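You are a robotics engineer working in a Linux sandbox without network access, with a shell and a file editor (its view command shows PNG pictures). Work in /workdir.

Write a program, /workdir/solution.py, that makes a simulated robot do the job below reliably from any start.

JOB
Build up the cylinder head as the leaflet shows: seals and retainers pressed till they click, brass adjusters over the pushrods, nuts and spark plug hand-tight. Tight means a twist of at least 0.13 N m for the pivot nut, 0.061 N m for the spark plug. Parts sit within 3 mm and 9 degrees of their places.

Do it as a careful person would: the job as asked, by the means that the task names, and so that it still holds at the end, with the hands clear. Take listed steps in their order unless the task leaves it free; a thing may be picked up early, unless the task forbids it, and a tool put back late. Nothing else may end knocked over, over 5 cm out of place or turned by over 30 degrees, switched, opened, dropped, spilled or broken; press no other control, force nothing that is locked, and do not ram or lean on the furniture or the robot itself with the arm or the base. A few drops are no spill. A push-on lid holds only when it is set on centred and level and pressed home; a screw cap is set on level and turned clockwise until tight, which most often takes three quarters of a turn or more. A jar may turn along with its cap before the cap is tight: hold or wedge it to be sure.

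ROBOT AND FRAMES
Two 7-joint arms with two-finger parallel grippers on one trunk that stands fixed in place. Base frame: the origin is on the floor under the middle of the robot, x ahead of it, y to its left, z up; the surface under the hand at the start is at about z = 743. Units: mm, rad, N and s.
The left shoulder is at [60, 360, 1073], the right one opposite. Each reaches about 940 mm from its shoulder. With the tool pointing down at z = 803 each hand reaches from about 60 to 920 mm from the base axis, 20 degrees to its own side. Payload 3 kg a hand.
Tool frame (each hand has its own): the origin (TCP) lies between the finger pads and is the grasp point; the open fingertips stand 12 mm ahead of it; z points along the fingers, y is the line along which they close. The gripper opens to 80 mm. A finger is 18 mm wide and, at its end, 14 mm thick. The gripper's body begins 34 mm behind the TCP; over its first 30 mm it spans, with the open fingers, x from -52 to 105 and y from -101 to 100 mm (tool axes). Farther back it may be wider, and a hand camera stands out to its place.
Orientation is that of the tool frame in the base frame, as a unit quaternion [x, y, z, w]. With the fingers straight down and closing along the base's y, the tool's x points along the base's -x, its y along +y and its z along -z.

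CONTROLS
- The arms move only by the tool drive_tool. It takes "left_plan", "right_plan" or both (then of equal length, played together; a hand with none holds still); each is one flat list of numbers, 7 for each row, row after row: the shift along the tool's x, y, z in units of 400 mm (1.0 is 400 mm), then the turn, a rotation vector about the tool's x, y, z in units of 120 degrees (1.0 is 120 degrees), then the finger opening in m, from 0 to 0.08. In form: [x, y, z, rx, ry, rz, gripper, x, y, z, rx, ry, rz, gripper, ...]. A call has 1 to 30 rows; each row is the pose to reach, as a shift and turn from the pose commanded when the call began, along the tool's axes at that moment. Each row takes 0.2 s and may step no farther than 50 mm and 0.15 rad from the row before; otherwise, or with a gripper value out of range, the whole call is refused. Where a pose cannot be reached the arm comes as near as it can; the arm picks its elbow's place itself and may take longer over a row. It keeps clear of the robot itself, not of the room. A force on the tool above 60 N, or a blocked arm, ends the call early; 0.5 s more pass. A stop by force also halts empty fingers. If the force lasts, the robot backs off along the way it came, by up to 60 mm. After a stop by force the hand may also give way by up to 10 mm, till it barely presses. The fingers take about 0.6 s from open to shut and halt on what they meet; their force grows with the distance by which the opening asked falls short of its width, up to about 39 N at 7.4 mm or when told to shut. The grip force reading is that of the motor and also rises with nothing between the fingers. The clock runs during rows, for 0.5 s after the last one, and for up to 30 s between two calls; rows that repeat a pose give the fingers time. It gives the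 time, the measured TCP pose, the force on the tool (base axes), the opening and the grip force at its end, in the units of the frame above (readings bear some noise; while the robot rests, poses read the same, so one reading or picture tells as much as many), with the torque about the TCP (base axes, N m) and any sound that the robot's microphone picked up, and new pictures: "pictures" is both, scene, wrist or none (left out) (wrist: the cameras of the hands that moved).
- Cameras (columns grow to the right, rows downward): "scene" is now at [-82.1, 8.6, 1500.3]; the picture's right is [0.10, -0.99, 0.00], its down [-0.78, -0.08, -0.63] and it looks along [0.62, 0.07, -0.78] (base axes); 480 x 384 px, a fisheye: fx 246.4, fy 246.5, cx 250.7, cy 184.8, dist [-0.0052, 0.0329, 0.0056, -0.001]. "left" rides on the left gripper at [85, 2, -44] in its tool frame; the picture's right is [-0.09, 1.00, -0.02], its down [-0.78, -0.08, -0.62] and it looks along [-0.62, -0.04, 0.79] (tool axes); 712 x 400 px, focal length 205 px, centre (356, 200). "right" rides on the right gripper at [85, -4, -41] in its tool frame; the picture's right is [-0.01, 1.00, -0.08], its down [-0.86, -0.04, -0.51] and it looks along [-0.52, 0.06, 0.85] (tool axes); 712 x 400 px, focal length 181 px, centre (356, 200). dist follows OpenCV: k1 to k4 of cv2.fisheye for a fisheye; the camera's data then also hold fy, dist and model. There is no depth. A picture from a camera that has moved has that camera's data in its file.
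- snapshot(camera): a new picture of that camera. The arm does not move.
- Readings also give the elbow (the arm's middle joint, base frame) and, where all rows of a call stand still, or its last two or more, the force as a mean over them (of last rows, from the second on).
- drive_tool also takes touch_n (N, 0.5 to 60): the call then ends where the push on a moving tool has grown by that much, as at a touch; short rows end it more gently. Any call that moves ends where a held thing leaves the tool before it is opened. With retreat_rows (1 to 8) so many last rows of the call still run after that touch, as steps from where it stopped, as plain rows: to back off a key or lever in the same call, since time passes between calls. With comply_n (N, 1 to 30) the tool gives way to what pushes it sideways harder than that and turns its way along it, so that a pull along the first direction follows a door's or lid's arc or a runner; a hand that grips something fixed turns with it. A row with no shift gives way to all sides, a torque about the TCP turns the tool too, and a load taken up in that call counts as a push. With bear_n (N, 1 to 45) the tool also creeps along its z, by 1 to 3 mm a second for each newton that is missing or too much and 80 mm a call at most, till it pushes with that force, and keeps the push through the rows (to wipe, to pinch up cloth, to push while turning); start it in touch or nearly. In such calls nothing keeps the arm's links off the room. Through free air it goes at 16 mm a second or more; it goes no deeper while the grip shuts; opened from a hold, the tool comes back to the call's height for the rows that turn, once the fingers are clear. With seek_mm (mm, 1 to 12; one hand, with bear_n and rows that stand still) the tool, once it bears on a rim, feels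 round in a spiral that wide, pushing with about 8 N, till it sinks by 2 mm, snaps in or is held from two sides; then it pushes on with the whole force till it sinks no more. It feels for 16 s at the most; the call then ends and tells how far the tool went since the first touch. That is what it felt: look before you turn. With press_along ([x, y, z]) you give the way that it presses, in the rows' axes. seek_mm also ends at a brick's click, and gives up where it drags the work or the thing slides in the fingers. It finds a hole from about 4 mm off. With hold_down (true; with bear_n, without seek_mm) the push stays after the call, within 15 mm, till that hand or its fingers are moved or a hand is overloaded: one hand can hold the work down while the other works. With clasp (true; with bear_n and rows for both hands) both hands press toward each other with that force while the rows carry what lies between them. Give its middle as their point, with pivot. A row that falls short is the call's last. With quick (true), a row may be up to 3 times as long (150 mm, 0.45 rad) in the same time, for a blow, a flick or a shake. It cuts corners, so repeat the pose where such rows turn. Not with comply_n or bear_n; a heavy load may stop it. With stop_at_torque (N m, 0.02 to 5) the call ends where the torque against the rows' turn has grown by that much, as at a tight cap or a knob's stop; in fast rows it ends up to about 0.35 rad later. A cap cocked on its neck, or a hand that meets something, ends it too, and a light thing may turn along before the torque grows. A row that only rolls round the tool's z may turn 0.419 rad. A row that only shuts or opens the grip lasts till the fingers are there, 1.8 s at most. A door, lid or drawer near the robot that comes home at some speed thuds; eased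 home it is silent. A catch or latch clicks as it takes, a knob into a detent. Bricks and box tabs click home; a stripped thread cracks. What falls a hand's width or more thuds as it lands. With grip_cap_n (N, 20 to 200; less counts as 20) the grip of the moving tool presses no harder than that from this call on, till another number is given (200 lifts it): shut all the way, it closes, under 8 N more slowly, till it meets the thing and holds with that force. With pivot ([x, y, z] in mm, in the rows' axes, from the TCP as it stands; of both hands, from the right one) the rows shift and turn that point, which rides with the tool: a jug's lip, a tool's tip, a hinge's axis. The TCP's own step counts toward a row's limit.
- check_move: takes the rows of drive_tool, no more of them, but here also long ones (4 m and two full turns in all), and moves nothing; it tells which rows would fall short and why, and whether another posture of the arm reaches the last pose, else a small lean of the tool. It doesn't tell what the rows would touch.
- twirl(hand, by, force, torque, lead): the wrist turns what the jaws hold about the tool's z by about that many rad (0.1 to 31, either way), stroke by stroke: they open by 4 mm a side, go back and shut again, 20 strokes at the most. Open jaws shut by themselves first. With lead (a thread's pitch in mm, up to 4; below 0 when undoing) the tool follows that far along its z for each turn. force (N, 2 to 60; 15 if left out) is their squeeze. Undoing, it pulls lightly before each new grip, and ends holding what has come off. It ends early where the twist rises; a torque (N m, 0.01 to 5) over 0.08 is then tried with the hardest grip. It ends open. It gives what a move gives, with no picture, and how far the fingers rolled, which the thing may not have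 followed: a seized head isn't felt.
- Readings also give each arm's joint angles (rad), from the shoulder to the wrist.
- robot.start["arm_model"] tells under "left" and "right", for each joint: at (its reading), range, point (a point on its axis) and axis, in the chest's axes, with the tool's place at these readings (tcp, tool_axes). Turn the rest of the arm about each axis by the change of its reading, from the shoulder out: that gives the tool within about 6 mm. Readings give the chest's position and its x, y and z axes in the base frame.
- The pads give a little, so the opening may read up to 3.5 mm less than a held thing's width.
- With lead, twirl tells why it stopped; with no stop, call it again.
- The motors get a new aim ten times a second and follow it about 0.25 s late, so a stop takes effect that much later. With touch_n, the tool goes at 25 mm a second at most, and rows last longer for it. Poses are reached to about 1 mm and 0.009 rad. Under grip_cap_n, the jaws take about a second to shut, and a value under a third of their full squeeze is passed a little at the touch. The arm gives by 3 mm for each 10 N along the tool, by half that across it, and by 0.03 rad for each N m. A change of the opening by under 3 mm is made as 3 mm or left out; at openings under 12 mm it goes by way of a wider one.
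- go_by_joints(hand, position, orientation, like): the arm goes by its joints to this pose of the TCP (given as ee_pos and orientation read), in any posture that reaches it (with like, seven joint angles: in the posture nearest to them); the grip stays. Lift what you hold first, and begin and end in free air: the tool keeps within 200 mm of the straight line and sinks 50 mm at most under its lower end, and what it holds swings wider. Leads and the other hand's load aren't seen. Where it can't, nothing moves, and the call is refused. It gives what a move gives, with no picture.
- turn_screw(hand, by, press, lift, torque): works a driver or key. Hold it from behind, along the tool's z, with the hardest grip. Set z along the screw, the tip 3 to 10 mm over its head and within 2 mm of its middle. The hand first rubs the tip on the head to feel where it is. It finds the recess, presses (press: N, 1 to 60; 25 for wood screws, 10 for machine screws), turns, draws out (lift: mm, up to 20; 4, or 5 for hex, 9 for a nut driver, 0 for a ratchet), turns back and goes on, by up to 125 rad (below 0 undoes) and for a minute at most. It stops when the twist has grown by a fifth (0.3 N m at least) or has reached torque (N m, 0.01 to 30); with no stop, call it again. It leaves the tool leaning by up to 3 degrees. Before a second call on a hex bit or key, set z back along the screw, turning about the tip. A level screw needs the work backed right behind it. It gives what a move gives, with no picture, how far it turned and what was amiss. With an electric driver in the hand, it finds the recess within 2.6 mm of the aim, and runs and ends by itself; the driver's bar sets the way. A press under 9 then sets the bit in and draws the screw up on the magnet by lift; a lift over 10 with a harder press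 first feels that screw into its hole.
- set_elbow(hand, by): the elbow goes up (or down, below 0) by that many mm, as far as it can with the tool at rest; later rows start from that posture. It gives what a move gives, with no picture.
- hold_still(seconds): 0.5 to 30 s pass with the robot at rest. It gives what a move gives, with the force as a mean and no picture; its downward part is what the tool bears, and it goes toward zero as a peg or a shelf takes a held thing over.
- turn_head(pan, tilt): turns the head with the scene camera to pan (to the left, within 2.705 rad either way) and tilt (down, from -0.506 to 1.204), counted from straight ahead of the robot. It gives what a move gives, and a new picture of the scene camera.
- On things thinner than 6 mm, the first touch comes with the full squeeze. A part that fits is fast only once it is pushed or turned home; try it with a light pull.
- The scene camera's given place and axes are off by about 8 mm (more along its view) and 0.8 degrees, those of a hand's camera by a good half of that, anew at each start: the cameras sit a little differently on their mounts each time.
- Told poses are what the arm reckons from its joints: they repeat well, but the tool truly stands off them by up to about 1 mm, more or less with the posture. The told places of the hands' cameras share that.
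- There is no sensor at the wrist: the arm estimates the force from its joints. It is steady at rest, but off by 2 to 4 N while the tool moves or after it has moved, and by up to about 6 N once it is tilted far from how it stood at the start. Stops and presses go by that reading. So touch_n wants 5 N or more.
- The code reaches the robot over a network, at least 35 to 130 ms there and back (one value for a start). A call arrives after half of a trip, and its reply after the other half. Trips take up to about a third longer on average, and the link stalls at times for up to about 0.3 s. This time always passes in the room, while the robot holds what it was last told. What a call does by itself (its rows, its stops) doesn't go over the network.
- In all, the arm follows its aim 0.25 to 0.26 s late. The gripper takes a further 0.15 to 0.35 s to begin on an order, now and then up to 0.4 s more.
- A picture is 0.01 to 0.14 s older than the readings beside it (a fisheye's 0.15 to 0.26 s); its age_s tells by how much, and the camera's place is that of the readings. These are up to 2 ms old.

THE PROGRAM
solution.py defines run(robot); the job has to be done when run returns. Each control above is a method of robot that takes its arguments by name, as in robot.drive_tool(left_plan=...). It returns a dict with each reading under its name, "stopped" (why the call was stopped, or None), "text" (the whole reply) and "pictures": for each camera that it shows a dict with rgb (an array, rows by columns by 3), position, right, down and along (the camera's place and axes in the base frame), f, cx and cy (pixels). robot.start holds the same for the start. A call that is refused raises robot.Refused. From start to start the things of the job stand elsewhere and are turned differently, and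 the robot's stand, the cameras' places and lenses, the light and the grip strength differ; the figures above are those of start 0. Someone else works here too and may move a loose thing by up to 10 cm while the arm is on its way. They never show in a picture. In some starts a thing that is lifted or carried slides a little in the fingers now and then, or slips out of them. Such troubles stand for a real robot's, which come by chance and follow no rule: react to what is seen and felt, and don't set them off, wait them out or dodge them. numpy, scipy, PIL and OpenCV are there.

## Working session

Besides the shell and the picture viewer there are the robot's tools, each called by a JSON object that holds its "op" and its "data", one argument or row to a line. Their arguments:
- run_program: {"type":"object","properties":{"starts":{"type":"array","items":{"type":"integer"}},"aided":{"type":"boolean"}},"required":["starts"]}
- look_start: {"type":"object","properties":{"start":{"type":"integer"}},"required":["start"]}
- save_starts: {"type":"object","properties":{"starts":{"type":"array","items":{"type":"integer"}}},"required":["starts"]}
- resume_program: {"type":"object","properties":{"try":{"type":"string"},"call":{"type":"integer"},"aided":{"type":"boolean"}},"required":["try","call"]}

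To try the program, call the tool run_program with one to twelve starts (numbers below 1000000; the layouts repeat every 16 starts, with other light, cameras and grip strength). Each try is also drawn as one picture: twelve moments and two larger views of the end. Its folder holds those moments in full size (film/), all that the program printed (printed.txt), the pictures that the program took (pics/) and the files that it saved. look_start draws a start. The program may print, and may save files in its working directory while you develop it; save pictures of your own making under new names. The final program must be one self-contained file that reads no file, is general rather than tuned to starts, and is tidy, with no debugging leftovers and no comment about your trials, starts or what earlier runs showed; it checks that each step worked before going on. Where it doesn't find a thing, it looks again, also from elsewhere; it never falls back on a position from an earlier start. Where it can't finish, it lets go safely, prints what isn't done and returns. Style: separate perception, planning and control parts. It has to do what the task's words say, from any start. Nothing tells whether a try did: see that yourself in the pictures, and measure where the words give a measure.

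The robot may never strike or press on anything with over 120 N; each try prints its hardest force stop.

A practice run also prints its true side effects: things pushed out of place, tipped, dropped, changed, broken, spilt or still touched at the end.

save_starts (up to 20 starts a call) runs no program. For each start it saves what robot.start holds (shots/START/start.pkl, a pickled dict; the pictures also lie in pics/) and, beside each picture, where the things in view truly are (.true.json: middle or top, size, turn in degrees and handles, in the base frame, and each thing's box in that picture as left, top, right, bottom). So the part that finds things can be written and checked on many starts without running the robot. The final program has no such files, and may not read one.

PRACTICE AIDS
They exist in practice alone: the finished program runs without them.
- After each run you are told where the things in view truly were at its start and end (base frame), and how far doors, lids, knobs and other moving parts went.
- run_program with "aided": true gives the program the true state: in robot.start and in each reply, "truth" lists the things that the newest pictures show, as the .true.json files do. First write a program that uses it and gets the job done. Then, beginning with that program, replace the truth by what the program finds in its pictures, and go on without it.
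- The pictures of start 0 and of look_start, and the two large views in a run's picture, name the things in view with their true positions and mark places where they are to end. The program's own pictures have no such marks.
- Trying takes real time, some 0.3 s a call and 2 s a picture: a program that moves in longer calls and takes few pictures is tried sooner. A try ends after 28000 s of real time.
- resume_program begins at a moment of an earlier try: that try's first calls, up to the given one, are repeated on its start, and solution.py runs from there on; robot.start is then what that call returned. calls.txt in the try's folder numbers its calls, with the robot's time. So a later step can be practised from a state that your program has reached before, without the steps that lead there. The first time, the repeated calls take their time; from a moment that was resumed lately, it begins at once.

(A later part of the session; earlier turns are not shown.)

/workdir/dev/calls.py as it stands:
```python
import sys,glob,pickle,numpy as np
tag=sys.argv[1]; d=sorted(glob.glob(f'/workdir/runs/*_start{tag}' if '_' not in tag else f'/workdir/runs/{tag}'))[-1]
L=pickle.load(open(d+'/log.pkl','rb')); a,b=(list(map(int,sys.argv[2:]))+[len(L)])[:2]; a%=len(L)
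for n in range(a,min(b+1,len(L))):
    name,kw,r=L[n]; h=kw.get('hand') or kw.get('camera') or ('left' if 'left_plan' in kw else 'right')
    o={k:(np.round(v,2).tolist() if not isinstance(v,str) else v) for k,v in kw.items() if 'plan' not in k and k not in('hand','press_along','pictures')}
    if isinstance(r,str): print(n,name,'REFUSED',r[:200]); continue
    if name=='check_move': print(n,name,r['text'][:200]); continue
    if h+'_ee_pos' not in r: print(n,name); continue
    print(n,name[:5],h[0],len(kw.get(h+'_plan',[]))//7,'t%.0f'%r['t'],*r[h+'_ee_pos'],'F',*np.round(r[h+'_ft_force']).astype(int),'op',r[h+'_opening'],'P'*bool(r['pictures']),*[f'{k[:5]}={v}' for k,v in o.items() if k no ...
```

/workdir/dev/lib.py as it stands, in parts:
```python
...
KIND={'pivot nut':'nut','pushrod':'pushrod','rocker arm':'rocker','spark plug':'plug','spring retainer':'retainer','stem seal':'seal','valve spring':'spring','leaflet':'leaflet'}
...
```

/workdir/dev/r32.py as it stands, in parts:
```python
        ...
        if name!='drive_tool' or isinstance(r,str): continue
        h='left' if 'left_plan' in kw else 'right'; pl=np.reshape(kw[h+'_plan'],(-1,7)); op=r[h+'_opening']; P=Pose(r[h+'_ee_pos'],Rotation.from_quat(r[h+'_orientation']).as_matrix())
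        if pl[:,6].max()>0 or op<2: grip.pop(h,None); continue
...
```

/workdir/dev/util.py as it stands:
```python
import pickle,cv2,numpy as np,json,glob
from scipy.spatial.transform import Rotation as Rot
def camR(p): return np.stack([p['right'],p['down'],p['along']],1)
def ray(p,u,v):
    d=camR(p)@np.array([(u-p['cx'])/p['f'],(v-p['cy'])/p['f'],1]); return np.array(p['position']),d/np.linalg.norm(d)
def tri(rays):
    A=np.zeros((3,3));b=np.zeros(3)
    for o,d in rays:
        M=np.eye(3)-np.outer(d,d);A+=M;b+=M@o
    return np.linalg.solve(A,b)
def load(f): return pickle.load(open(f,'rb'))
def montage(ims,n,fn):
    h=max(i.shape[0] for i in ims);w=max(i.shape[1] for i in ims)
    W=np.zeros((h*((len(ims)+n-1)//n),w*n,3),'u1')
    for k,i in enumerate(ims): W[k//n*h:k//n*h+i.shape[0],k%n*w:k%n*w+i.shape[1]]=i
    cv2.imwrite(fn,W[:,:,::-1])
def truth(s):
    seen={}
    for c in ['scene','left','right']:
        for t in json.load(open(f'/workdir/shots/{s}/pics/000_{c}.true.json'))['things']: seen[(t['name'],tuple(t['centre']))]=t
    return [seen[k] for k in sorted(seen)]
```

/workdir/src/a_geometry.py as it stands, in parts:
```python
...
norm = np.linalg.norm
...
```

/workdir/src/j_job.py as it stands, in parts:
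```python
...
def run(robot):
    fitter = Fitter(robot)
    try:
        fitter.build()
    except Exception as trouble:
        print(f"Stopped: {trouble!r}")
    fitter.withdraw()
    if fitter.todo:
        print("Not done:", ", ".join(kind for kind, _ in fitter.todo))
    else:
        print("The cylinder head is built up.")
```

```bash
cd /workdir/src && cat g_ways.py
```

```text
# ======================================================================================
# Planning: how each part gets to its place
# ======================================================================================


@dataclass(frozen=True)
class Thread:
    pitch: float
    tight: float  # N m
    tips: float  # lowest height of the fingertips while they turn


@dataclass(frozen=True)
class Fitting:
    """How a kind of part is held and where it goes; heights are of its underside, in the head frame."""

    width: float  # between the fingers
    tips: float  # height of the fingertips on the upright part
    spots: tuple
    mouth: float  # where it first meets its stem or bore
    seated: float  # where it ends when it has been set in
    final: float
    steepest: float = 19.0  # tilt of the hand, in degrees, with which it may be set in
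    straddle: float = None  # for parts that click: the width of the stem beside which the fingertips press
    thread: Thread = None


def both_sides(x):
    return tuple((x, y) for y in SIDES)


# In the leaflet's order.
FITTINGS = {
    "seal": Fitting(12.4, 4.0, both_sides(VALVE_X), VALVE_TOP, 4.3, 3.1, straddle=8.3),
    "spring": Fitting(20.5, 12.0, both_sides(VALVE_X), VALVE_TOP, -0.6, -0.6),
    "retainer": Fitting(21.5, 0.3, both_sides(VALVE_X), VALVE_TOP, 27.0, 26.4, straddle=11.0),
    "pushrod": Fitting(6.0, 72.0, both_sides(PUSHROD_X), GUIDE_TOP, -50.5, -50.5, 56.0),
    "rocker": Fitting(16.0, 1.0, both_sides(0.0), STUD_TOP, 36.9, 36.9, 33.0),
    "nut": Fitting(13.8, 3.5, both_sides(0.0), STUD_TOP, 53.6, 48.0, thread=Thread(1.0, 0.13, 56.7)),
    "plug": Fitting(13.0, 45.0, ((0.0, PLUG_Y),), BOSS_TOP, -5.8, -13.4, 56.0, thread=Thread(1.25, 0.061, 36.0)),
}
PLACES = [(kind, spot) for kind, fitting in FITTINGS.items() for spot in fitting.spots]
# Where long parts that lie flat can be gripped, the best place first: height on the part, and width there.
HOLDS = {"plug": ((47, 13.0), (18, 20.6), (57, 13.0), (8, 20.6)),
         "pushrod": tuple((height, 6.0) for height in (76, 45, 60, 30, 14))}
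LOOK_RISE, HOVER, RELEASE = 50.0, 5.0, 7.5
STROKE = 16.0


@dataclass(frozen=True)
class Grasp:
    hand: str
    stance: Stance
    width: float
    opening: float
    held: Part  # in the tool frame


def seated_part(head, kind, spot, height):
    return Part(kind, Body(SHAPES[kind], Pose(head.place([*spot, height]), head.pose.R), head.scale))


def sits_well(seen, due, leeway):
    """Whether a part stands no more than leeway over where it is due, and a rocker straight."""
    skew = heading(due.body.pose.R.T @ seen.body.pose.R[:, 0]) * (seen.kind == "rocker")
    return seen.middle[2] - due.middle[2] < leeway and abs(skew) < rad(5)


def upright_tilt(held):
    """The hand's tilt at which the part in it stands upright."""
    axis = held.body.pose.R[:, 2]
    return np.arctan2(axis[0], -axis[2]) if abs(axis[1]) < 0.5 else np.pi


def holding_at(hand, held, origin, yaw, tilt):
    """The stance that brings the held part's origin to a point."""
    return stance_for(hand, origin - attitude(yaw, tilt) @ held.body.pose.p, yaw, tilt)


def seat_stance(hand, held, head, spot, yaw):
    """The stance near a yaw that holds a part upright on its seat, a rocker pointing at the pushrod."""
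    tilt = upright_tilt(held)
    if held.kind == "rocker":
        yaw = heading(head.pose.R[:, 0]) - heading(attitude(0, tilt) @ held.body.pose.R[:, 0])
    return holding_at(hand, held, head.place([*spot, FITTINGS[held.kind].seated]), yaw, tilt)


def following(stance, old, new):
    """A stance moved along with a resting part from its old to its new pose."""
    change = new.body.pose @ old.body.pose.inverse()
    return Stance(change.apply(stance.p), stance.yaw + heading(change.R[:, 0]), stance.tilt)


def strain(hand, stance):
    """A cost for stances near the limits of the arm."""
    twist, length = abs(stance.yaw - easy_yaw(hand, stance.p)), stretch(hand, stance)
    excesses = twist - 2.2, (length - 660) / 40, (260 - length) / 60, 3 * (0.2 - wrist_bend(hand, stance))
    return sum(max(excess, 0) for excess in excesses)


def grip_lines(part):
    """(cost, centre, yaw, width) of the level lines along which fingers can close on a part."""
    body, kind = part.body, part.kind
    width, length = FITTINGS[kind].width * body.scale, np.ptp(part.shell @ part.level_axis)
    if kind == "rocker":
        width = np.ptp(part.shell @ np.cross(Z, part.level_axis))
        lines = [(abs(x) / 8, x, 0, width) for x in (0, -8, 8, -14, 16)]
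    elif kind in SQUAT or not part.lying:
        period = 90 if part.lying else 60 if kind == "nut" else 10
        lines = [(abs(wrap(a, period)) / 10 + abs(x) / 3 + 3 * endwise, x, a, length if endwise else width)
                 for a, x in itertools.product(range(0, 180, 10), span(8 if part.lying else 4, 4))
                 for endwise in [part.lying and 45 < a < 135] if abs(wrap(a, period)) < 25 + 10 * part.lying]
    else:
        holds = (np.array(HOLDS[kind]) - (middle_of(kind)[2], 0)) * body.scale
        lines = [(3 * bool(rank) + 6 * bool(a) + abs(a) / 5, x, a, across)
                 for rank, (x, across) in enumerate(holds) for a in span(60 * (kind == "pushrod"), 15)]
    if kind == "rocker" or (kind == "plug" and part.lying):
        lines += [(4 + abs(a) / 8 + abs(x) / 3, x, 90 + a, length) for a in (0, -8, 8) for x in (0, -4, 4)]
    along, swivel = heading(part.level_axis), Z * (kind != "pushrod")
    return [(cost, part.middle + x * turn(swivel * rad(a)) @ part.level_axis, along + rad(a + half), width)
            for cost, x, a, width in lines for half in (0, 180) if width < 76]


def skewed_width(tool, part):
    """The opening that a lying round part needs between fingers that are askew to it."""
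    if part.kind == "pushrod":
        skew = abs(skew_in(tool, part))
        return (FITTINGS[part.kind].width * part.body.scale + 18 * np.sin(skew)) / np.cos(skew)
    return np.ptp(part.body.hull @ tool.R[:, 1]) - 3 if part.lying and part.kind in SQUAT else 0


def tip_depth(tilt):
    """How far the lowest corner of the fingertips lies under the TCP."""
    return FINGER_TIP * np.cos(tilt) + 8 * abs(np.sin(tilt))


def ways_to_grip(part, tilts):
    """(cost, stance, width) of the grips on a resting part."""
    foot = part.shell[:, 2].min()
    for (cost, centre, yaw, width), degrees in itertools.product(grip_lines(part), tilts):
        tilt = rad(degrees)
        tips = max(foot + 0.8, centre[2] - 10) if part.lying else foot + FITTINGS[part.kind].tips * part.body.scale
        tcp = centre + turn(Z * yaw) @ X * 6 * np.sin(tilt) * (not part.lying)
        yield cost + abs(degrees) / 10, Stance(tcp, yaw, tilt).at_height(tips + tip_depth(tilt)), width


class Planner:
    """Plans the handling of one part among all the other things."""

    TILTS = (0, -6, 6, -12, 12, -18, 18, -24, 24, 32, 38, 45)
    LEVEL = dict(zip(TILTS, TILTS))
    RIGHTING = ({48: -27, -27: 48}, {48: -24, -24: 48}, {45: -21, -21: 45}, {-18: 45})

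    def __init__(self, bench, cameras, part=None, active=None):
        self.bench, self.cameras, self.active = bench, cameras, active
        self.room = Room(bench, cameras, but=part)
        self.facing = heading(bench.head.pose.R[:, 0])

    def in_sight(self, hand, stance, part):
        eye, top = stance.pose.apply(self.cameras[hand].p), part.middle * [1, 1, 0] + Z * part.shell[:, 2].max()
        return self.bench.is_on_head(part) or not any(body.hides(eye, top[None]).any() for body in self.bench.fixed)

    def squares_up(self, stance, part):
        """Whether the shutting fingers can swing a pushrod nearly square to them; other parts are short enough."""
        skew = abs(skew_in(stance.pose, part))
        if part.kind != "pushrod" or skew < 0.1:
            return True
        swept = [squared_up(stance.pose, part, angle / skew) for angle in np.arange(0, skew - 0.2, rad(15))]
        rooms = [self.room.relief.headroom(turned.shell, 0) for turned in swept]
        return abs(stance.tilt) < rad(25) and min(rooms) > min(rooms[0], 0) - 3

    def grasps(self, part, tilts=TILTS, margins=(ROOMY, TIGHT)):
        """Feasible grasps of a resting part: roomy and easy ones, and those of the active hand, first."""
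        options = []
        for (cost, grip, width), hand in itertools.product(ways_to_grip(part, tilts), HANDS):
            stance = stance_for(hand, grip.p, grip.yaw, grip.tilt)
            if in_reach(hand, stance) and wrist_bend(hand, stance) > -0.15:
                cost += strain(hand, stance) + 0.15 * abs(stance.yaw - self.facing) + 0.3 * (hand != self.active)
                options += [(cost + 1.5 * (margin < ROOMY), hand, stance, width, margin) for margin in margins]
        for _, hand, stance, width, margin in sorted(options, key=lambda option: option[0]):
            opening = min(max(width, skewed_width(stance.pose, part)) + (9 if margin < ROOMY else 18), 80.0)
            if (self.room.admits(hand, stance, opening, margin, LOOK_RISE) and self.squares_up(stance, part)
                    and self.in_sight(hand, stance.moved(Z * LOOK_RISE * (margin < ROOMY)), part)):
                gripped = squared_up(stance.pose, part) if part.kind == "pushrod" else part
                yield Grasp(hand, stance, width, opening, gripped.carried(stance.pose.inverse()))

    def seatings(self, hand, held, spot):
        """Feasible stances in which the hand holds a part seated at a spot of the head."""
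        head, fitting = self.bench.head, FITTINGS[held.kind]
        yaws = self.facing + rad(np.arange(0, 360, 360 if held.kind == "rocker" else 15))
        stances = [seat_stance(hand, held, head, spot, yaw) for yaw in yaws]
        options = [(strain(hand, s) + 0.5 * abs(s.yaw - self.facing) + extra, s, margin)
                   for s in stances for extra, margin in ((0, ROOMY), (0.1 + abs(s.tilt), SNUG))]
        rise = (fitting.mouth - fitting.seated) * head.scale + HOVER
        for _, stance, margin in sorted(options, key=lambda option: option[0]):
            if self.room.admits(hand, stance, fitting.width * head.scale + RELEASE, margin, rise):
                yield stance

    def direct_ways(self, part, spot, margins=(ROOMY, TIGHT)):
        """Pairs of a grasp and a seating with which a part goes straight to its place."""
        fitting, hopeless = FITTINGS[part.kind], set()
        lean = np.degrees(np.arccos(np.clip(part.uprightness, -1, 1)))
        tilts = [t for t in self.TILTS if abs(t - lean) <= fitting.steepest]
        for grasp in self.grasps(part, tilts, margins):
            tilt, held = round(np.degrees(upright_tilt(grasp.held))), grasp.held.body.pose
            key = grasp.hand, tilt, round(held.p[0]), part.kind == "rocker" and held.R[0, 0] > 0
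            if abs(tilt) <= fitting.steepest and grasp.width < 1.2 * fitting.width and key not in hopeless:
                seatings = list(itertools.islice(self.seatings(grasp.hand, grasp.held, spot), 3))
                yield from ((grasp, seating) for seating in seatings)
                if not seatings:
                    hopeless.add(key)

    @cached_property
    def free_spots(self):
        """Bare spots well within the table, those that suit both hands first."""
        frame, disc = self.bench.head.pose.at_height(self.bench.level + 1), Round(40, 0, 1).shell(12)
        spots = frame.apply(grid(span(200, 40), span(320, 40), 0)).reshape(-1, 3)
        spots = [s for s in spots
                 if overhang(self.bench.table, s) < -80 and self.room.relief.headroom(s + disc, WIDE) > 0]
        return sorted(spots, key=lambda s: max(norm(s - shoulder) for shoulder in SHOULDER.values()))[:10]

    def set_downs(self, hand, held, width, tilt):
        """Stances with a given tilt that rest a held part on a free spot."""
        margin = ROOMY if rad(-22) < tilt < rad(46) else TIGHT
        for place, degrees in itertools.product(self.free_spots, (0, 45, -45, 90, -90, 135, -135, 180)):
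            yaw = self.facing + rad(degrees)
            turned = held.carried(Pose(R=attitude(yaw, tilt)))
            stance = stance_for(hand, place - turned.middle, yaw, tilt)
            stance = stance.at_height(self.bench.level + max(-turned.shell[:, 2].min(), tip_depth(tilt)))
            if strain(hand, stance) < 0.3 and self.room.admits(hand, stance, min(width + 12, 80), margin, LOOK_RISE):
                yield stance

    def relays(self, part, tilts=LEVEL, wanted=bool, margins=(ROOMY, TIGHT)):
        """Pairs of a grasp and a set-down after which the part rests as wanted; tilts pairs their tilts."""
        def ends_well(released):
            after = come_to_rest(released, self.bench.level)
            steady = abs(after.body.pose.R[2] @ released.body.pose.R[2]) > 0.85 and np.ptp(after.shell[:, 2]) < 32
            return steady and wanted(after)

        hopeless = set()
        for grasp in self.grasps(part, list(tilts), margins):
            tilt = tilts[round(np.degrees(grasp.stance.tilt))]
            if part.kind == "pushrod":
                tilt = np.clip(round(wrap(np.degrees(upright_tilt(grasp.held)) - 90, 180)), -21, 45)  # laid flat
            key = grasp.hand, tilt, round(grasp.width), part.lying and upright_tilt(grasp.held) > 0
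            if key not in hopeless:
                stances = itertools.islice(self.set_downs(grasp.hand, grasp.held, grasp.width, rad(tilt)), 24)
                stances = list(itertools.islice((s for s in stances if ends_well(grasp.held.carried(s.pose))), 2))
                yield from ((grasp, stance) for stance in stances)
                if not stances:
                    hopeless.add(key)

    def rightings(self, part):
        for tilts in self.RIGHTING[2 * (part.kind != "retainer" or part.lying):]:  # a disc needs the fullest turn
            yield from self.relays(part, tilts, lambda after: after.uprightness > part.uprightness + 0.5)

    def relay_ways(self, part, spot):
        """Ways to set a part down where it can be gripped better, or more nearly upright if it has tumbled."""
        if part.kind in HOLDS or part.uprightness > 0.5:
            yield from self.relays(part, wanted=lambda after: any(self.direct_ways(after, spot, [ROOMY])))
        else:
            if not self.bench.is_on_head(part):
                yield from self.rightings(part)
            yield from self.relays(part, wanted=lambda after: any(self.rightings(after)))

    def vantages(self, hand, stances, opening):
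        """The stances, each moved as far as it takes to be in reach and clear of everything."""
        for stance in stances:
            for _ in range(2):
                stance = brought_in_reach(hand, stance)
                stance = stance.at_height(max(stance.p[2], self.room.safe_height(hand, stance, opening, None)))
            if in_reach(hand, stance):
                yield stance

    def inspection_stances(self, point, yaw):
        """Hands and their stances close over a point on the head; the active hand's, from its yaw on, first."""
        for hand in sorted(HANDS, key=lambda h: h != self.active):
            yaws = (yaw if hand == self.active else self.facing) + rad([0, 40, -40])
            yield from ((hand, s) for s in self.vantages(hand, [stance_for(hand, point, y) for y in yaws], 50))

    def search_stances(self, hand, point):
        """Stances from which a hand sees the ground round a point from three sides."""
        yaws = self.facing + SIDE[hand] * rad([0, -80, 60])
        stances = [stance_for(hand, point - 30 * turn(Z * yaw) @ X, yaw) for yaw in yaws]
        return self.vantages(hand, [stance.at_height(self.bench.level + 170) for stance in stances], 80)

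    def working_stance(self, point, opening, yaws):
        """A hand and its upright stance with the fingertips at a point; yaws gives each hand's preferred yaw."""
        options = [(strain(hand, stance) + abs(change) / 90 + 0.8 * (hand != self.active), hand, stance)
                   for hand, change in itertools.product(HANDS, span(180, 15))
                   for stance in [stance_for(hand, point + Z * FINGER_TIP, yaws[hand] + rad(change))]]
        options.sort(key=lambda option: option[0])
        return next((o[1:] for o in options if self.room.admits(*o[1:], opening, SNUG, 30)), options[0][1:])

    def rod_grasps(self, rod):
        """A grasp of a standing pushrod for each hand and for a few tilts."""
        for tilt, hand in itertools.product((0, 12, -12, 24, -24), HANDS):
            yield from itertools.islice((g for g in self.grasps(rod, [tilt]) if g.hand == hand), 1)

    def rake_stroke(self, part, hand, rod):
        """Two stances between which a held pushrod nudges a part toward where it can be gripped."""
        part = come_to_rest(part, part.middle[2] - self.room.relief.headroom(part.middle[None], 0))
        outline = part.shell * [1, 1, 0] + Z * (part.shell[:, 2].min() + 4)
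        outline += 0.15 * (part.middle - outline) * [1, 1, 0]
        directions = [turn(Z * (self.facing + rad(degrees))) @ X for degrees in range(0, 360, 15)]
        directions = [d for d in directions if part.kind != "pushrod" or abs(d @ part.level_axis) < 0.5]
        strokes = [(d, self.stroke_along(part, d, hand, rod)) for d in directions]
        for distance in range(10, 260, 10):
            strokes = [(d, s) for d, s in strokes if s and self.room.relief.headroom(outline + distance * d, 0) > 0]
            for direction, stroke in strokes:
                if (in_reach(hand, stroke[0].moved(distance * direction), slack=-10)
                        and any(self.grasps(part.carried(Pose(distance * direction)), [0], [ROOMY]))):
                    return stroke
        return None

    def stroke_along(self, part, direction, hand, rod):
        track = part.middle - np.outer(np.arange(50), direction)
        behind = track[np.argmax(part.body.distance(track) > 6)] * [1, 1, 0] + Z * (part.shell[:, 2].min() + 2.5)
        stances = [holding_at(hand, rod, behind, self.facing + rad(d), upright_tilt(rod)) for d in range(0, 360, 15)]
        stances.sort(key=lambda s: strain(hand, s) + 0.15 * abs(s.yaw - self.facing))
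        for margin, start in itertools.product((ROOMY, TIGHT), stances):
            stroke = start, start.moved((STROKE + 3) * direction)
            if (all(self.room.admits(hand, s, 6, margin, 30) for s in stroke)
                    and all(self.room.admits(hand, s, 6, SNUG, held=rod) for s in stroke)
                    and self.in_sight(hand, stroke[1].moved(30 * Z), part.carried(Pose(STROKE * direction)))):
                return stroke
        return None
```

```bash
cd /workdir/src && cat h_arm.py && cat ../dev/lib.py
```

```text
# ======================================================================================
# Control: one arm
# ======================================================================================

TOUCH = 7.0


class Setback(Exception):
    """A step went wrong in a way that a fresh look and another try may mend."""


class FellShort(Setback):
    """A move through what seemed free air did not arrive."""


def eased_rows(a, b, stride):
    """Stances from a to b, no more than stride apart, that start and end gently."""
    needed = max(norm(b.p - a.p) / stride, a.angle_to(b) / 0.135)
    if needed < 1e-3:
        return []
    for count in itertools.count(1):
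        steps = np.minimum(np.minimum(np.arange(count) + 1, count - np.arange(count)), 3) / 3
        steps = np.maximum(steps, min(1, 2 / stride))
        if steps.sum() >= needed:
            return [a.toward(b, share) for share in np.cumsum(steps) / steps.sum()]


class Arm:
    """Drives a hand through stances; keeps track of the pose last commanded and of what it holds."""

    def __init__(self, robot, hand):
        self.robot, self.hand = robot, hand
        self.reply = robot.start
        self.asked = self.opening
        self.held, self.held_width = None, 0.0
        self.clicks = 0
        self.fix = np.zeros(6)
        self.mounts = []
        self.accept_pose()

    def reading(self, name):
        return self.reply[f"{self.hand}_{name}"]

    @property
    def pose(self):
        axes = Rotation.from_quat(self.reading("orientation")).as_matrix()
        return Pose(self.reading("ee_pos"), axes)

    @property
    def measured(self):
        return stance_of(self.hand, self.pose, self.reading("joint angles")[6])

    @property
    def opening(self):
        return min(float(self.reading("opening")), 80.0)

    @property
    def force(self):
        return np.array(self.reading("ft_force"), float)

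    @property
    def lost_its_load(self):
        return self.held is not None and self.opening < min(self.held_width - 3, 0.6 * self.held_width)

    @property
    def mount(self):
        """The camera's told place in the tool frame."""
        axes = Rotation.from_matrix([m.R for m in self.mounts]).mean().as_matrix()
        return Pose(np.mean([m.p for m in self.mounts], 0), axes)

    def accept_pose(self):
        """Take the measured pose for the commanded one, after a call that moved by itself."""
        self.aim, self.stance = self.pose, self.measured

    def order(self, control, **arguments):
        try:
            self.reply = control(**arguments)
        except self.robot.Refused as refusal:
            raise Setback(f"the robot refused ({refusal})") from refusal
        self.clicks += any(sound in str(self.reply.get("heard")) for sound in ("snap", "click"))

    def plan_for(self, poses):
        """The rows for these poses, with a turn that grows on smoothly past half a circle."""
        numbers, spin = [], np.zeros(3)
        for pose in poses:
            step = self.aim.inverse() @ pose
            short = turn_vector(step.R)
            long = short - 2 * np.pi * unit(short)
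            spin = short if norm(short - spin) <= norm(long - spin) else long
            numbers += [*(step.p / 400), *(spin / rad(120)), self.asked / 1000]
        return {f"{self.hand}_plan": [float(n) for n in numbers]}

    def can_follow(self, way):
        rows = [stance.pose for stance in steps_along([self.stance, *way], 600, 1.3)[1:31]]
        try:
            return "every row is in reach" in self.robot.check_move(**self.plan_for(rows))["text"]
        except self.robot.Refused:
            return False

    def rows_along(self, way, stride):
        return [row for a, b in zip((self.stance, *way), way) for row in eased_rows(a, b, stride)] or [way[-1]]

    def play(self, rows, picture=False, **options):
        plan = self.plan_for(row.pose for row in rows)
        self.order(self.robot.drive_tool, **plan, pictures="wrist" if picture else "none", **options)
        stopped, reached = self.reply["stopped"], self.pose.p
        if stopped and "row's line" not in stopped:
            self.accept_pose()
        else:
            ends = steps_along([self.stance, *rows], 0.2) if stopped else rows[-1:]
            self.stance = min(ends, key=lambda stance: norm(stance.p - reached))
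            self.aim = self.stance.pose
        if self.lost_its_load:
            raise Setback(f"the {self.held.kind} slipped out of the fingers")
        return stopped

    def straighten(self):
        """Turn a hand that a stop has left aslant back to its stance."""
        slant = norm(turn_vector(self.aim.R.T @ self.stance.pose.R))
        if slant > 0.06:
            poses = (self.aim.toward(self.stance.pose, share) for share in shares(slant, 0.1))
            self.order(self.robot.drive_tool, **self.plan_for(poses))
            self.accept_pose()

    def drive(self, rows, opening=None, picture=False, **options):
        """Play any number of rows; gives why they were stopped, or None."""
        self.straighten()
        self.asked = self.asked if opening is None else opening
        while rows:
            batch = list(itertools.takewhile(lambda row: self.stance.angle_to(row) < 3, rows[:30]))
            rows = rows[len(batch):]
            if self.play(batch, picture and not rows, **options):
                break
        return self.reply["stopped"]

    def go(self, *way, stride=45, opening=None, picture=False):
        """Move through free air."""
        stopped = self.drive(self.rows_along(way, stride) + [way[-1]] * picture, opening, picture)
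        miss = way[-1].pose.inverse() @ self.pose
        if norm(self.force) < 2 * TOUCH:
            self.aim = self.aim.toward(self.pose, 1.0 if norm(miss.p) > 2.5 else 0.3)
        if stopped or norm(miss.p) > 10 or norm(turn_vector(miss.R)) > 0.1:
            self.accept_pose()
            raise FellShort(f"a move fell short ({stopped})")

    def feel(self, *way, stride=4, picture=False):
        """Move slowly till something is touched; gives the distance that is left."""
        self.drive(self.rows_along(way, stride), picture=picture, touch_n=TOUCH)
        return norm(way[-1].p - self.pose.p)

    def insert(self, height, near):
        """Lower the held part, feeling round for its stem or bore; gives whether it came near the height."""
        for width in (3, 5, 0):
            self.feel(self.stance.at_height(height - 4), stride=3)
            if self.pose.p[2] - height < near:
                return True
            if width:
                down = [float(n) for n in -self.aim.R[2]]
                outcome = self.drive([self.stance] * 8, bear_n=9, seek_mm=width, press_along=down)
                near += 1.5 * ("held from two sides" in str(outcome))
                self.accept_pose()
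        return False

    def press(self, limit, depth):
        """Push down, giving way sideways, till a click, the limit of force or the depth; then ease off."""
        clicks, floor = self.clicks, self.stance.moved(-Z * depth)
        self.feel(floor, stride=3)
        idle = self.force
        for _ in range(22):
            if self.clicks > clicks or self.force[2] > limit or self.pose.p[2] < floor.p[2]:
                break
            step = min(3.0, (limit + 3 - self.force[2]) / 4.5)
            if self.play([self.stance.moved((self.force - idle) * [0.1, 0.1, 0] - Z * step)]):
                break
        self.play([replace(self.stance, p=self.pose.p + Z * rise) for rise in (-2, 0, 0)])

    def twirl(self, by, torque, lead):
        """Screw in what stands between the fingers; gives the turn made and whether it came tight."""
        self.order(self.robot.twirl, hand=self.hand, by=float(by), force=60, torque=torque, lead=float(lead))
        self.asked = self.opening
        self.accept_pose()
        return abs(float(self.reply.get("fingers rolled", 0))), "torque asked" in str(self.reply["stopped"])

    def close_gently(self, width):
        """Close by small steps on something that cannot give way, and let the hand give way instead."""
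        for opening in np.arange(width + 2, width - 5, -3):
            self.drive([self.stance] * 3, opening=opening, comply_n=5)
            self.accept_pose()

    def shut(self):
        self.drive([self.stance] * 2, opening=0.0, picture=True)
        self.held_width = self.opening

    def release(self, opening, rows=2):
        self.held = None
        if norm(self.pose.p - self.aim.p) > 1.5:
            self.play([replace(self.stance, p=self.pose.p)])
        self.drive([self.stance] * rows, opening=min(opening, 80.0))

    def raise_elbow(self):
        """Keep the arm from drifting, move by move, into a twisted posture."""
        if abs(self.reading("joint angles")[2]) > 0.4:
            with suppress(Setback):
                self.order(self.robot.set_elbow, hand=self.hand, by=250)
                self.accept_pose()

    @property
    def flipped(self):
        return abs(self.reading("joint angles")[4]) > 2

    def swing_to(self, stance):
        """Go to a stance by the joints, into a posture like the one at the start."""
        self.order(self.robot.go_by_joints, hand=self.hand, position=stance.p.tolist(),
                   orientation=Rotation.from_matrix(stance.pose.R).as_quat().tolist(),
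                   like=list(self.robot.start[f"{self.hand}_joint angles"]))
        self.accept_pose()

    def view(self):
        """The hand camera's picture of the present moment."""
        if self.hand not in (self.reply.get("pictures") or {}):
            self.reply = {**self.reply, "pictures": self.robot.snapshot(camera=self.hand)["pictures"]}
        picture = self.reply["pictures"][self.hand]
        self.mounts.append(self.pose.inverse() @ told_camera(picture))
        return View(self.hand, picture, self.mount, self.fix, self.opening)


import glob,pickle,json,os,sys,time
for _f in sorted(glob.glob('/workdir/src/*.py')): exec(compile(open(_f).read(),_f,'exec'))
from util import load,montage,truth
np.set_printoptions(suppress=True,linewidth=170,precision=3)
def overlay(view,bodies,zoom=4,others=(),pad=12,size=None):
    T=[Trace(view,b,2,others) for b in bodies]
    px=np.concatenate([t.pixels for t in T])
    if not len(px): px=view.project(bodies[0].pose.p[None])
    lo=np.clip(px.min(0)-pad,0,view.size-10).astype(int);hi=np.clip(px.max(0)+pad,lo+8,view.size).astype(int)
    if size: zoom=size/max(hi-lo)
    im=cv2.resize(view.rgb[lo[1]:hi[1],lo[0]:hi[0]],None,fx=zoom,fy=zoom,interpolation=cv2.INTER_CUBIC)
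    for t in T:
        m,w=t.match(np.zeros(len(t.pixels)),0.6)
        for p,ww in zip(t.pixels,w):
            q=((p-lo+.5)*zoom-.5)
            cv2.circle(im,(int(q[0]*16),int(q[1]*16)),14,(0,255,255) if ww>.4 else (255,0,0),-1,cv2.LINE_AA,4)
    return np.ascontiguousarray(im[::-1,::-1])
def mkview(r,h,fix,mount=None):
    tool=Pose(r[h+'_ee_pos'],Rotation.from_quat(r[h+'_orientation']).as_matrix())
    if mount is None: mount=tool.inverse()@told_camera(r['pictures'][h])
    return View(h,r['pictures'][h],mount,fix,r[h+'_opening'])
def meanmount(rs,h):
    ms=[Pose(r[h+'_ee_pos'],Rotation.from_quat(r[h+'_orientation']).as_matrix()).inverse()@told_camera(r['pictures'][h]) for r in rs]
    return Pose(np.mean([m.p for m in ms],0),Rotation.from_matrix([m.R for m in ms]).mean().as_matrix())
def surveys():
    return {int(f.split('_start')[1].split('/')[0]):f for f in sorted(glob.glob('/workdir/runs/*/survey.pkl'))}
def load_survey(s):
    st,log,p,R,sc=load(surveys()[s]); fx={h:np.zeros(6) for h in HANDS}
    log=[(h,st) for h in HANDS]+log
    M={h:meanmount([r for k,r in log if k==h],h) for h in HANDS}
    return [mkview(r,h,fx[h],M[h]) for h,r in log],Body(HEAD,Pose(p,R),sc)
KIND={'pivot nut':'nut','pushrod':'pushrod','rocker arm':'rocker','spark plug':'plug','spring retainer':'retainer','stem seal':'seal','valve spring':'spring','leaflet':'leaflet'}
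def truth_all(s):
    out=[]
    for k in (s%16,s%16+16,s%16+32):
        for t in truth(k):
            if not any(o['name']==t['name'] and norm(np.subtract(o['centre'],t['centre']))<12 for o in out): out.append(t)
    for t in out: t['kind']=KIND[t['name']]
    return out
def load_cal(s):
    V,_=load_survey(s); p,R,sc,fx=load(f'/tmp/cal{s}.pkl')
    for v,f in zip(V,fx): v.fix[:]=f
    return V,Body(HEAD,Pose(p,R),sc)
def load_scene(s):
    V,h=load_cal(s); r,l=[Body(S,Pose(p,R),sc) for S,(p,R,sc) in zip((RACK,LEAFLET),load(f'/tmp/fix{s}.pkl'))]
    return V,h,r,l
EXTRA={4:[('stem seal',[754,-51,747],61)]}
def true_bodies(s,h):
    out=[];tz=h.place([0,0,-DECK_HEIGHT])[2]; T=truth_all(s); z0=np.median([t['foot_top_z'][0] for t in T])
    T+=[dict(kind=KIND[n],centre=c,yaw=y,foot_top_z=[z0,0]) for n,c,y in EXTRA.get(s%16,[])]
    for t in T:
        k=t['kind'];c=np.array(t['centre'],float);R=turn(Z*rad(t['yaw']+90)); up=t['foot_top_z'][0]-z0; c[2]=tz+(up if up>2.5 else 0)
        if k=='leaflet': continue
        if k=='plug': R=turn(Z*rad(t['yaw']))@turn(Y*np.pi/2)@turn(Z*np.pi/2); c=c+Z*10.3*h.scale-R[:,2]*35*h.scale
        out.append((k,Body(SHAPES[k],Pose(c,R),h.scale)))
    return out
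def rundir(tag):
    return sorted(glob.glob(f'/workdir/runs/*_start{tag}' if '_' not in str(tag) else f'/workdir/runs/{tag}'))[-1]
class Replay:
    class Refused(Exception): pass
    class End(BaseException): pass
    def __init__(s,tag,until=1e9):
        s.dir=rundir(tag); s.log=load(s.dir+'/log.pkl'); s.n=0; s.until=until; s.files={(n,c):f for c in ('left','right','scene') for n,f in zip([n for n,e in enumerate(s.log) if not isinstance(e[2],str) and c in e[2]['pictures']],sorted(glob.glob(f'{s.dir}/pics/*_{c}.png')))}; s.start=s.reply(0)
    def reply(s,n):
        r=s.log[n][2]
        if isinstance(r,str): raise s.Refused(r)
        return {**r,'pictures':{c:{**p,'rgb':cv2.imread(s.files[n,c])[:,:,::-1]} for c,p in r['pictures'].items()}}
    def __getattr__(s,name):
        def call(**kw):
            s.n+=1
            if s.n>=len(s.log) or s.n>s.until or s.log[s.n][0]!=name: raise s.End(s.n,name)
            return s.reply(s.n)
        return call

def replay(tag,until=1e9,**spies):
    R=Replay(tag,until); import types; M=types.ModuleType('old'); sys.modules['old']=M; G=M.__dict__; src='/workdir/solution.py' if os.environ.get('NEW') else R.dir+'/solution.py'; exec(compile(open(src).read(),src,'exec'),G); R.G=G
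    def spy(name,fn):
        own,attr=name.split('__',1) if '__' in name else ('',name); own=G[own] if own else M; old=getattr(own,attr)
        def new(*a,**k):
            r=old(*a,**k); fn(R,r,*a,**k); return r
        setattr(own,attr,new)
    for k,f in spies.items(): spy(k,f)
    try: G['_run'](R)
    except R.End as e: pass
    return R
def true_near(R,p,n=None):
    T=R.log[n or R.n][2].get('truth',[]); return min(T,key=lambda t:norm(np.subtract(t['centre'],p))) if T else None
def port(o,G=None):
    """Objects of a replayed program as objects of the present source."""
    n=type(o).__name__
    if n=='Pose': return Pose(o.p,o.R)
    if n=='Body':
        S=next((globals()[k] for k in ('HEAD','RACK','LEAFLET','TABLE') if o.solids is G.get(k)),None) or next((SHAPES[k] for k in SHAPES if o.solids is G['SHAPES'][k]),None) or [Prism(o.solids[0].corners,-1,0)]
        return Body(S,port(o.pose),o.scale)
    if n=='Part': return Part(o.kind,port(o.body,G),getattr(o,'doubts',2*getattr(o,'disturbed',0)))
    if n=='Bench': return Bench(*[port(getattr(o,k),G) for k in ('head','rack','leaflet','table','loose','fitted')])
    if n=='list': return [port(x,G) for x in o]
    if n=='dict': return {k:port(x,G) for k,x in o.items()}
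    return o
def state_at(tag,n):
    import io,contextlib
    S={}
    with contextlib.redirect_stdout(io.StringIO()): R=replay(tag,n,Crew____init__=lambda R,r,crew,*a:S.update(crew=crew))
    return port(S['crew'].bench,R.G),port(S['crew'].cameras)
def plan_picture(bench,marks=(),zoom=1.2):
    r=Relief(bench,bench.part_bodies(),fixed_relief(bench)); im=cv2.applyColorMap(np.uint8(np.clip(np.sqrt((r.heights-r.level).clip(0)/260)*255,0,255)),cv2.COLORMAP_VIRIDIS)[:,:,::-1].copy()
    c=r.cells(bench.table.place(np.c_[bench.table.solids[0].corners,np.zeros(len(bench.table.solids[0].corners))])); cv2.polylines(im,[np.int32(np.c_[c[1],c[0]])],True,(255,255,255))
    for pts,col in marks:
        for x,y in zip(*r.cells(np.atleast_2d(pts))): cv2.circle(im,(int(y),int(x)),2,col,-1)
    return cv2.resize(im[220:900,200:1320][::-1,::-1],None,fx=zoom,fy=zoom)
def events(what):
    for f in sorted(glob.glob('/workdir/keep/ev_*.pkl')):
        for e in load(f):
            if e['what']==what: yield e
def fullview(d): return View(**{**d,'picture':{**d['picture'],'rgb':cv2.imdecode(d['picture']['rgb'],1)}})
def pack(v):
    return dict(hand=v.hand,picture=dict(position=v.told.p,right=v.told.R[:,0],down=v.told.R[:,1],along=v.told.R[:,2],f=v.f,cx=v.centre[0]+.5,cy=v.centre[1]+.5,rgb=cv2.imencode('.png',v.rgb)[1]),mount=port(v.tool.inverse()@v.told),fix=v.fix.copy(),opening=v.opening)
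def kept(prefix):
    for f in sorted(glob.glob(f'/workdir/keep/{prefix}_*.pkl')): yield from load(f)
```

```bash
cd /workdir/dev && export OMP_NUM_THREADS=1 OPENBLAS_NUM_THREADS=1 && ls ../runs | tr '\n' ' ' | fold -w 200; echo; python3 calls.py 030_start130 155 200 | cut -c1-150
```

```text
002_start0 003_start1 004_start1 005_start1 006_start1 007_start1 008_start1 011_start13 011_start4 011_start6 011_start9 012_start0 012_start10 012_start11 012_start12 012_start14 012_start18 012_sta
rt3 012_start33 012_start38 012_start5 012_start7 012_start8 013_start12 013_start8 014_start10 014_start12 014_start4 014_start8 015_start4 016_start48 016_start49 016_start50 016_start51 016_start53
 016_start54 016_start55 016_start57 016_start59 016_start61 016_start62 016_start63 017_start49 017_start51 017_start53 017_start55 017_start61 017_start62 017_start64 017_start68 017_start72 017_sta
rt76 018_start77 018_start78 018_start79 018_start80 018_start82 018_start84 018_start86 018_start90 019_start81 019_start83 019_start85 019_start87 019_start88 019_start89 019_start91 019_start92 019
_start94 019_start95 020_start81 021_start53 021_start76 021_start81 021_start83 021_start85 021_start88 021_start89 021_start91 021_start92 021_start95 022_start53 022_start76 022_start83 022_start89
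 022_start91 022_start92 022_start95 022_start97 023_start100 023_start101 023_start102 023_start103 023_start104 023_start105 023_start106 023_start107 023_start108 023_start109 024_start103 024_star
t107 024_start108 024_start110 025_start111 025_start89 025_start91 025_start96 025_start98 025_start99 026_start111 026_start112 026_start113 026_start115 026_start116 026_start117 026_start118 026_s
tart119 026_start89 026_start98 027_start119 028_start117 028_start119 028_start120 028_start121 028_start122 028_start123 028_start124 028_start125 028_start126 028_start127 029_start116 029_start122
 029_start123 029_start127 030_start128 030_start129 030_start130 030_start131 030_start132 030_start133 030_start134 030_start135 030_start136 030_start137 
155 check_move every row is in reach
156 drive r 15 t316 694.4 -213.5 883.5 F 1 1 1 op 24.1 P   
157 drive r 14 t320 693.3 -213.8 833.3 F 1 0 0 op 24.1 P   
158 drive r 2 t321 693.4 -213.8 833.4 F 1 0 1 op 5.2 P   
159 drive r 18 t325 612.1 44.7 941.2 F 0 1 1 op 0.0  the held thing left the tool  
160 drive r 4 t326 582.9 36.8 914.7 F 1 -1 1 op 80.0 P   
161 drive r 15 t330 615.1 15.0 914.7 F 1 1 0 op 80.0 P   
162 drive r 23 t335 590.6 66.0 914.7 F 1 0 0 op 80.0 P   
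163 drive r 13 t340 536.9 -285.6 982.7 F 0 0 0 op 80.0 P   
164 drive r 9 t342 777.0 -252.4 1053.2 F 1 0 -1 op 80.0 P   
165 drive r 15 t346 713.6 -51.9 1053.4 F -2 -1 -1 op 80.0 P   
166 drive r 9 t348 570.1 -58.5 983.3 F 1 -1 0 op 80.0 P   
167 drive r 9 t351 480.1 -30.6 983.0 F 1 0 -1 op 80.0 P   
168 drive r 8 t353 538.8 98.3 982.9 F 0 0 0 op 80.0 P   
169 drive r 18 t357 329.7 -539.8 1110.7 F 1 -1 0 op 80.0    
170 set_e r 0 t358 330.4 -539.1 1110.8 F 1 -1 0 op 80.0  by=250   
171 drive l 10 t361 383.0 295.0 982.6 F 0 0 0 op 80.0 P   
172 drive l 9 t364 607.0 385.7 1053.1 F 1 0 -1 op 80.0 P   
173 drive l 15 t367 651.0 179.6 1052.9 F 0 0 0 op 80.0 P   
174 drive l 9 t370 524.5 115.3 983.6 F 1 0 0 op 80.0 P   
175 set_e l 0 t370 524.6 115.3 983.5 F 1 0 0 op 80.0  by=250   
176 snapshot
177 drive l 9 t373 459.1 46.1 982.8 F 0 1 -2 op 80.0 P   
178 set_e l 0 t374 459.3 46.2 982.9 F 0 1 -2 op 80.0  by=250   
179 snapshot
180 drive l 8 t376 574.8 -37.7 982.4 F 1 1 -1 op 80.0 P   
181 set_e l 0 t377 574.7 -37.5 982.5 F 1 1 -1 op 80.0  by=250   
182 snapshot
183 drive l 17 t391 328.8 540.1 1109.2 F 0 -1 -2 op 80.0    
184 check_move every row is in reach
185 drive r 16 t395 679.2 -164.5 884.1 F 0 -1 0 op 23.8 P   
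186 drive r 14 t398 679.8 -165.2 834.4 F 0 -3 1 op 23.8 P   
187 drive r 2 t400 679.8 -165.2 834.4 F 0 -3 1 op 4.9 P   
188 drive r 16 t404 604.2 65.9 939.1 F 1 -1 -1 op 4.9    
189 drive r 6 t405 604.3 66.2 924.4 F 0 -1 -1 op 4.9 P   
190 drive r 2 t406 604.0 65.7 923.2 F 0 -2 0 op 4.9    
191 drive r 23 t412 604.4 66.1 862.9 F 1 -1 1 op 4.9  TOUCH  
192 drive r 2 t413 604.4 65.6 862.9 F 1 -1 1 op 13.9    
193 drive r 4 t414 604.2 66.2 913.0 F 1 0 0 op 13.9    
194 drive r 3 t416 605.2 66.4 912.7 F 0 0 0 op 49.9 P   
195 drive r 10 t418 605.5 66.2 912.9 F 1 0 -1 op 49.9 P   
196 set_e r 0 t420 605.5 66.3 913.0 F 1 -1 -1 op 49.9  by=250   
197 snapshot
198 drive r 12 t423 457.3 -214.2 982.5 F 0 -1 -2 op 80.0 P   
199 drive r 9 t426 696.2 -180.3 1053.0 F 2 -2 0 op 80.0 P   
200 drive r 15 t429 631.5 19.6 1053.2 F 2 -2 0 op 80.0 P   
```

```bash
cd /workdir/dev && export OMP_NUM_THREADS=1 OPENBLAS_NUM_THREADS=1 && cat > r40.py <<'E'
from lib import *
runs=0;seen=set()
for d in sorted(glob.glob('/workdir/runs/0[1-9]*_start*')):
    if not os.path.exists(d+'/log.pkl'): continue
    tag=os.path.basename(d)
    try: L=load(d+'/log.pkl')
    except Exception: continue
    if len(L[0])!=3: continue
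    txt=open(d+'/printed.txt').read(); ok='built up' in txt; runs+=1
    for n,(name,kw,r) in enumerate(L):
        if not isinstance(r,str) and 'left the tool' in str(r.get('stopped')):
            h='left' if 'left_plan' in kw else 'right'; p=L[n-1][2]; P=np.array(r[h+'_ee_pos'])
            m=max(k for k in range(n) if not isinstance(L[k][2],str) and L[k][2].get('truth')) if L[0][2].get('truth') else None
            if m is None: print(tag,n,'unaided');continue
            t0=min(L[m][2]['truth'],key=lambda t:norm(np.subtract(t['centre'],L[m][2][h+'_ee_pos'])))
            olds=[t['centre'] for k in range(n) if not isinstance(L[k][2],str) for t in L[k][2].get('truth',[]) if t['name']==t0['name'] and norm(np.subtract(t['centre'],t0['centre']))>8]
            T=[t for k in range(n+1,min(n+4,len(L))) if not isinstance(L[k][2],str) for t in L[k][2].get('truth',[]) if t['name']==t0['name'] and all(norm(np.subtract(t['centre'],o))>4 for o in olds)]
            e=T[-1] if T else None
            print(tag,n,KIND[t0['name']],'dt %.1f'%(r['t']-p['t']),'h %.0f'%(P[2]-p[h+'_ee_pos'][2]),'way %.0f'%norm((P-p[h+'_ee_pos'])[:2]),'flew %.0f'%norm((e['centre']-P)[:2]) if e else None,e and e['foot_top_z'],'OK' if ok else 'FAIL')
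print(runs)
E
python3 r40.py
```

```text
016_start48 241 plug dt 4.4 h 136 way 4 flew 106 [738.0, 769.0] OK
016_start50 143 rocker dt 1.5 h 49 way 9 flew 75 [744.0, 762.0] OK
016_start54 193 rocker dt 5.4 h 15 way 225 flew 3 [738.0, 755.0] OK
016_start59 158 rocker dt 1.5 h 124 way 1 flew 32 [735.0, 754.0] OK
017_start49 60 seal dt 1.8 h 49 way 36 flew 19 [736.0, 747.0] FAIL
017_start55 67 spring dt 2.9 h 144 way 106 flew 101 [735.0, 762.0] FAIL
017_start55 216 nut dt 1.8 h 47 way 45 flew 6 [734.0, 756.0] FAIL
018_start79 140 retainer dt 3.2 h 150 way 91 flew 89 [745.0, 753.0] FAIL
018_start90 119 retainer dt 1.5 h 46 way 19 flew 30 [740.0, 748.0] OK
019_start81 182 pushrod dt 2.7 h 15 way 238 flew 21 [735.0, 742.0] FAIL
019_start87 62 seal dt 2.8 h 136 way 75 flew 1 [738.0, 749.0] FAIL
019_start87 220 pushrod dt 3.9 h 106 way 241 flew 17 [820.0, 836.0] FAIL
019_start89 76 spring dt 1.5 h 47 way 20 flew 10 [731.0, 757.0] FAIL
021_start81 177 pushrod dt 3.9 h 108 way 293 flew 54 [735.0, 742.0] FAIL
021_start81 241 pushrod dt 1.6 h 47 way 8 flew 7 [740.0, 833.0] FAIL
021_start81 671 pushrod dt 1.3 h 47 way 8 flew 11 [739.0, 833.0] FAIL
021_start89 140 retainer dt 2.7 h 109 way 67 flew 14 [734.0, 742.0] FAIL
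021_start91 105 spring dt 1.4 h 46 way 11 flew 9 [735.0, 763.0] OK
022_start92 77 seal dt 0.5 h 1 way 0 flew 2 [732.0, 744.0] OK
022_start92 265 retainer dt 1.3 h 46 way 4 flew 3 [732.0, 741.0] OK
022_start92 391 nut dt 5.0 h 68 way 80 flew 17 [732.0, 746.0] OK
023_start104 46 seal dt 3.2 h 144 way 89 flew 35 [737.0, 748.0] FAIL
023_start104 192 retainer dt 4.0 h 151 way 172 flew 60 [737.0, 745.0] FAIL
023_start104 319 nut dt 4.2 h 153 way 231 flew 124 [734.0, 754.0] FAIL
023_start104 354 nut dt 1.1 h 46 way 1 flew 8 [737.0, 750.0] FAIL
023_start105 218 rocker dt 3.6 h 151 way 35 flew 50 [729.0, 752.0] OK
023_start106 77 spring dt 3.9 h 154 way 165 flew 380 [41.0, 72.0] FAIL
024_start103 313 rocker dt 4.7 h 162 way 206 flew 28 [738.0, 756.0] OK
024_start108 325 retainer dt 3.9 h 165 way 186 flew 53 [732.0, 741.0] OK
025_start111 100 spring dt 3.0 h 148 way 70 flew 38 [742.0, 768.0] FAIL
025_start96 281 pushrod dt 2.7 h -31 way 1 flew 1 [775.0, 864.0] OK
025_start99 61 seal dt 2.6 h 81 way 58 flew 55 [738.0, 749.0] OK
026_start119 76 pushrod dt 1.5 h 42 way 3 flew 30 [737.0, 744.0] FAIL
028_start123 37 pushrod dt 1.5 h 48 way 12 flew 52 [735.0, 747.0] FAIL
028_start123 58 pushrod dt 1.7 h 199 way 1 flew 46 [735.0, 742.0] FAIL
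030_start130 159 pushrod dt 3.6 h 108 way 271 flew 57 [762.0, 853.0] FAIL
030_start131 117 pushrod dt 2.8 h 67 way 138 flew 77 [738.0, 745.0] FAIL
030_start132 235 plug dt 1.6 h 122 way 0 flew 743 [-3.0, 26.0] FAIL
030_start133 184 pushrod dt 1.5 h 44 way 16 flew 18 [741.0, 828.0] OK
030_start134 208 rocker dt 1.8 h 147 way 0 flew 12 [738.0, 755.0] OK
030_start134 230 rocker dt 1.6 h 140 way 1 flew 89 [738.0, 755.0] OK
116
```

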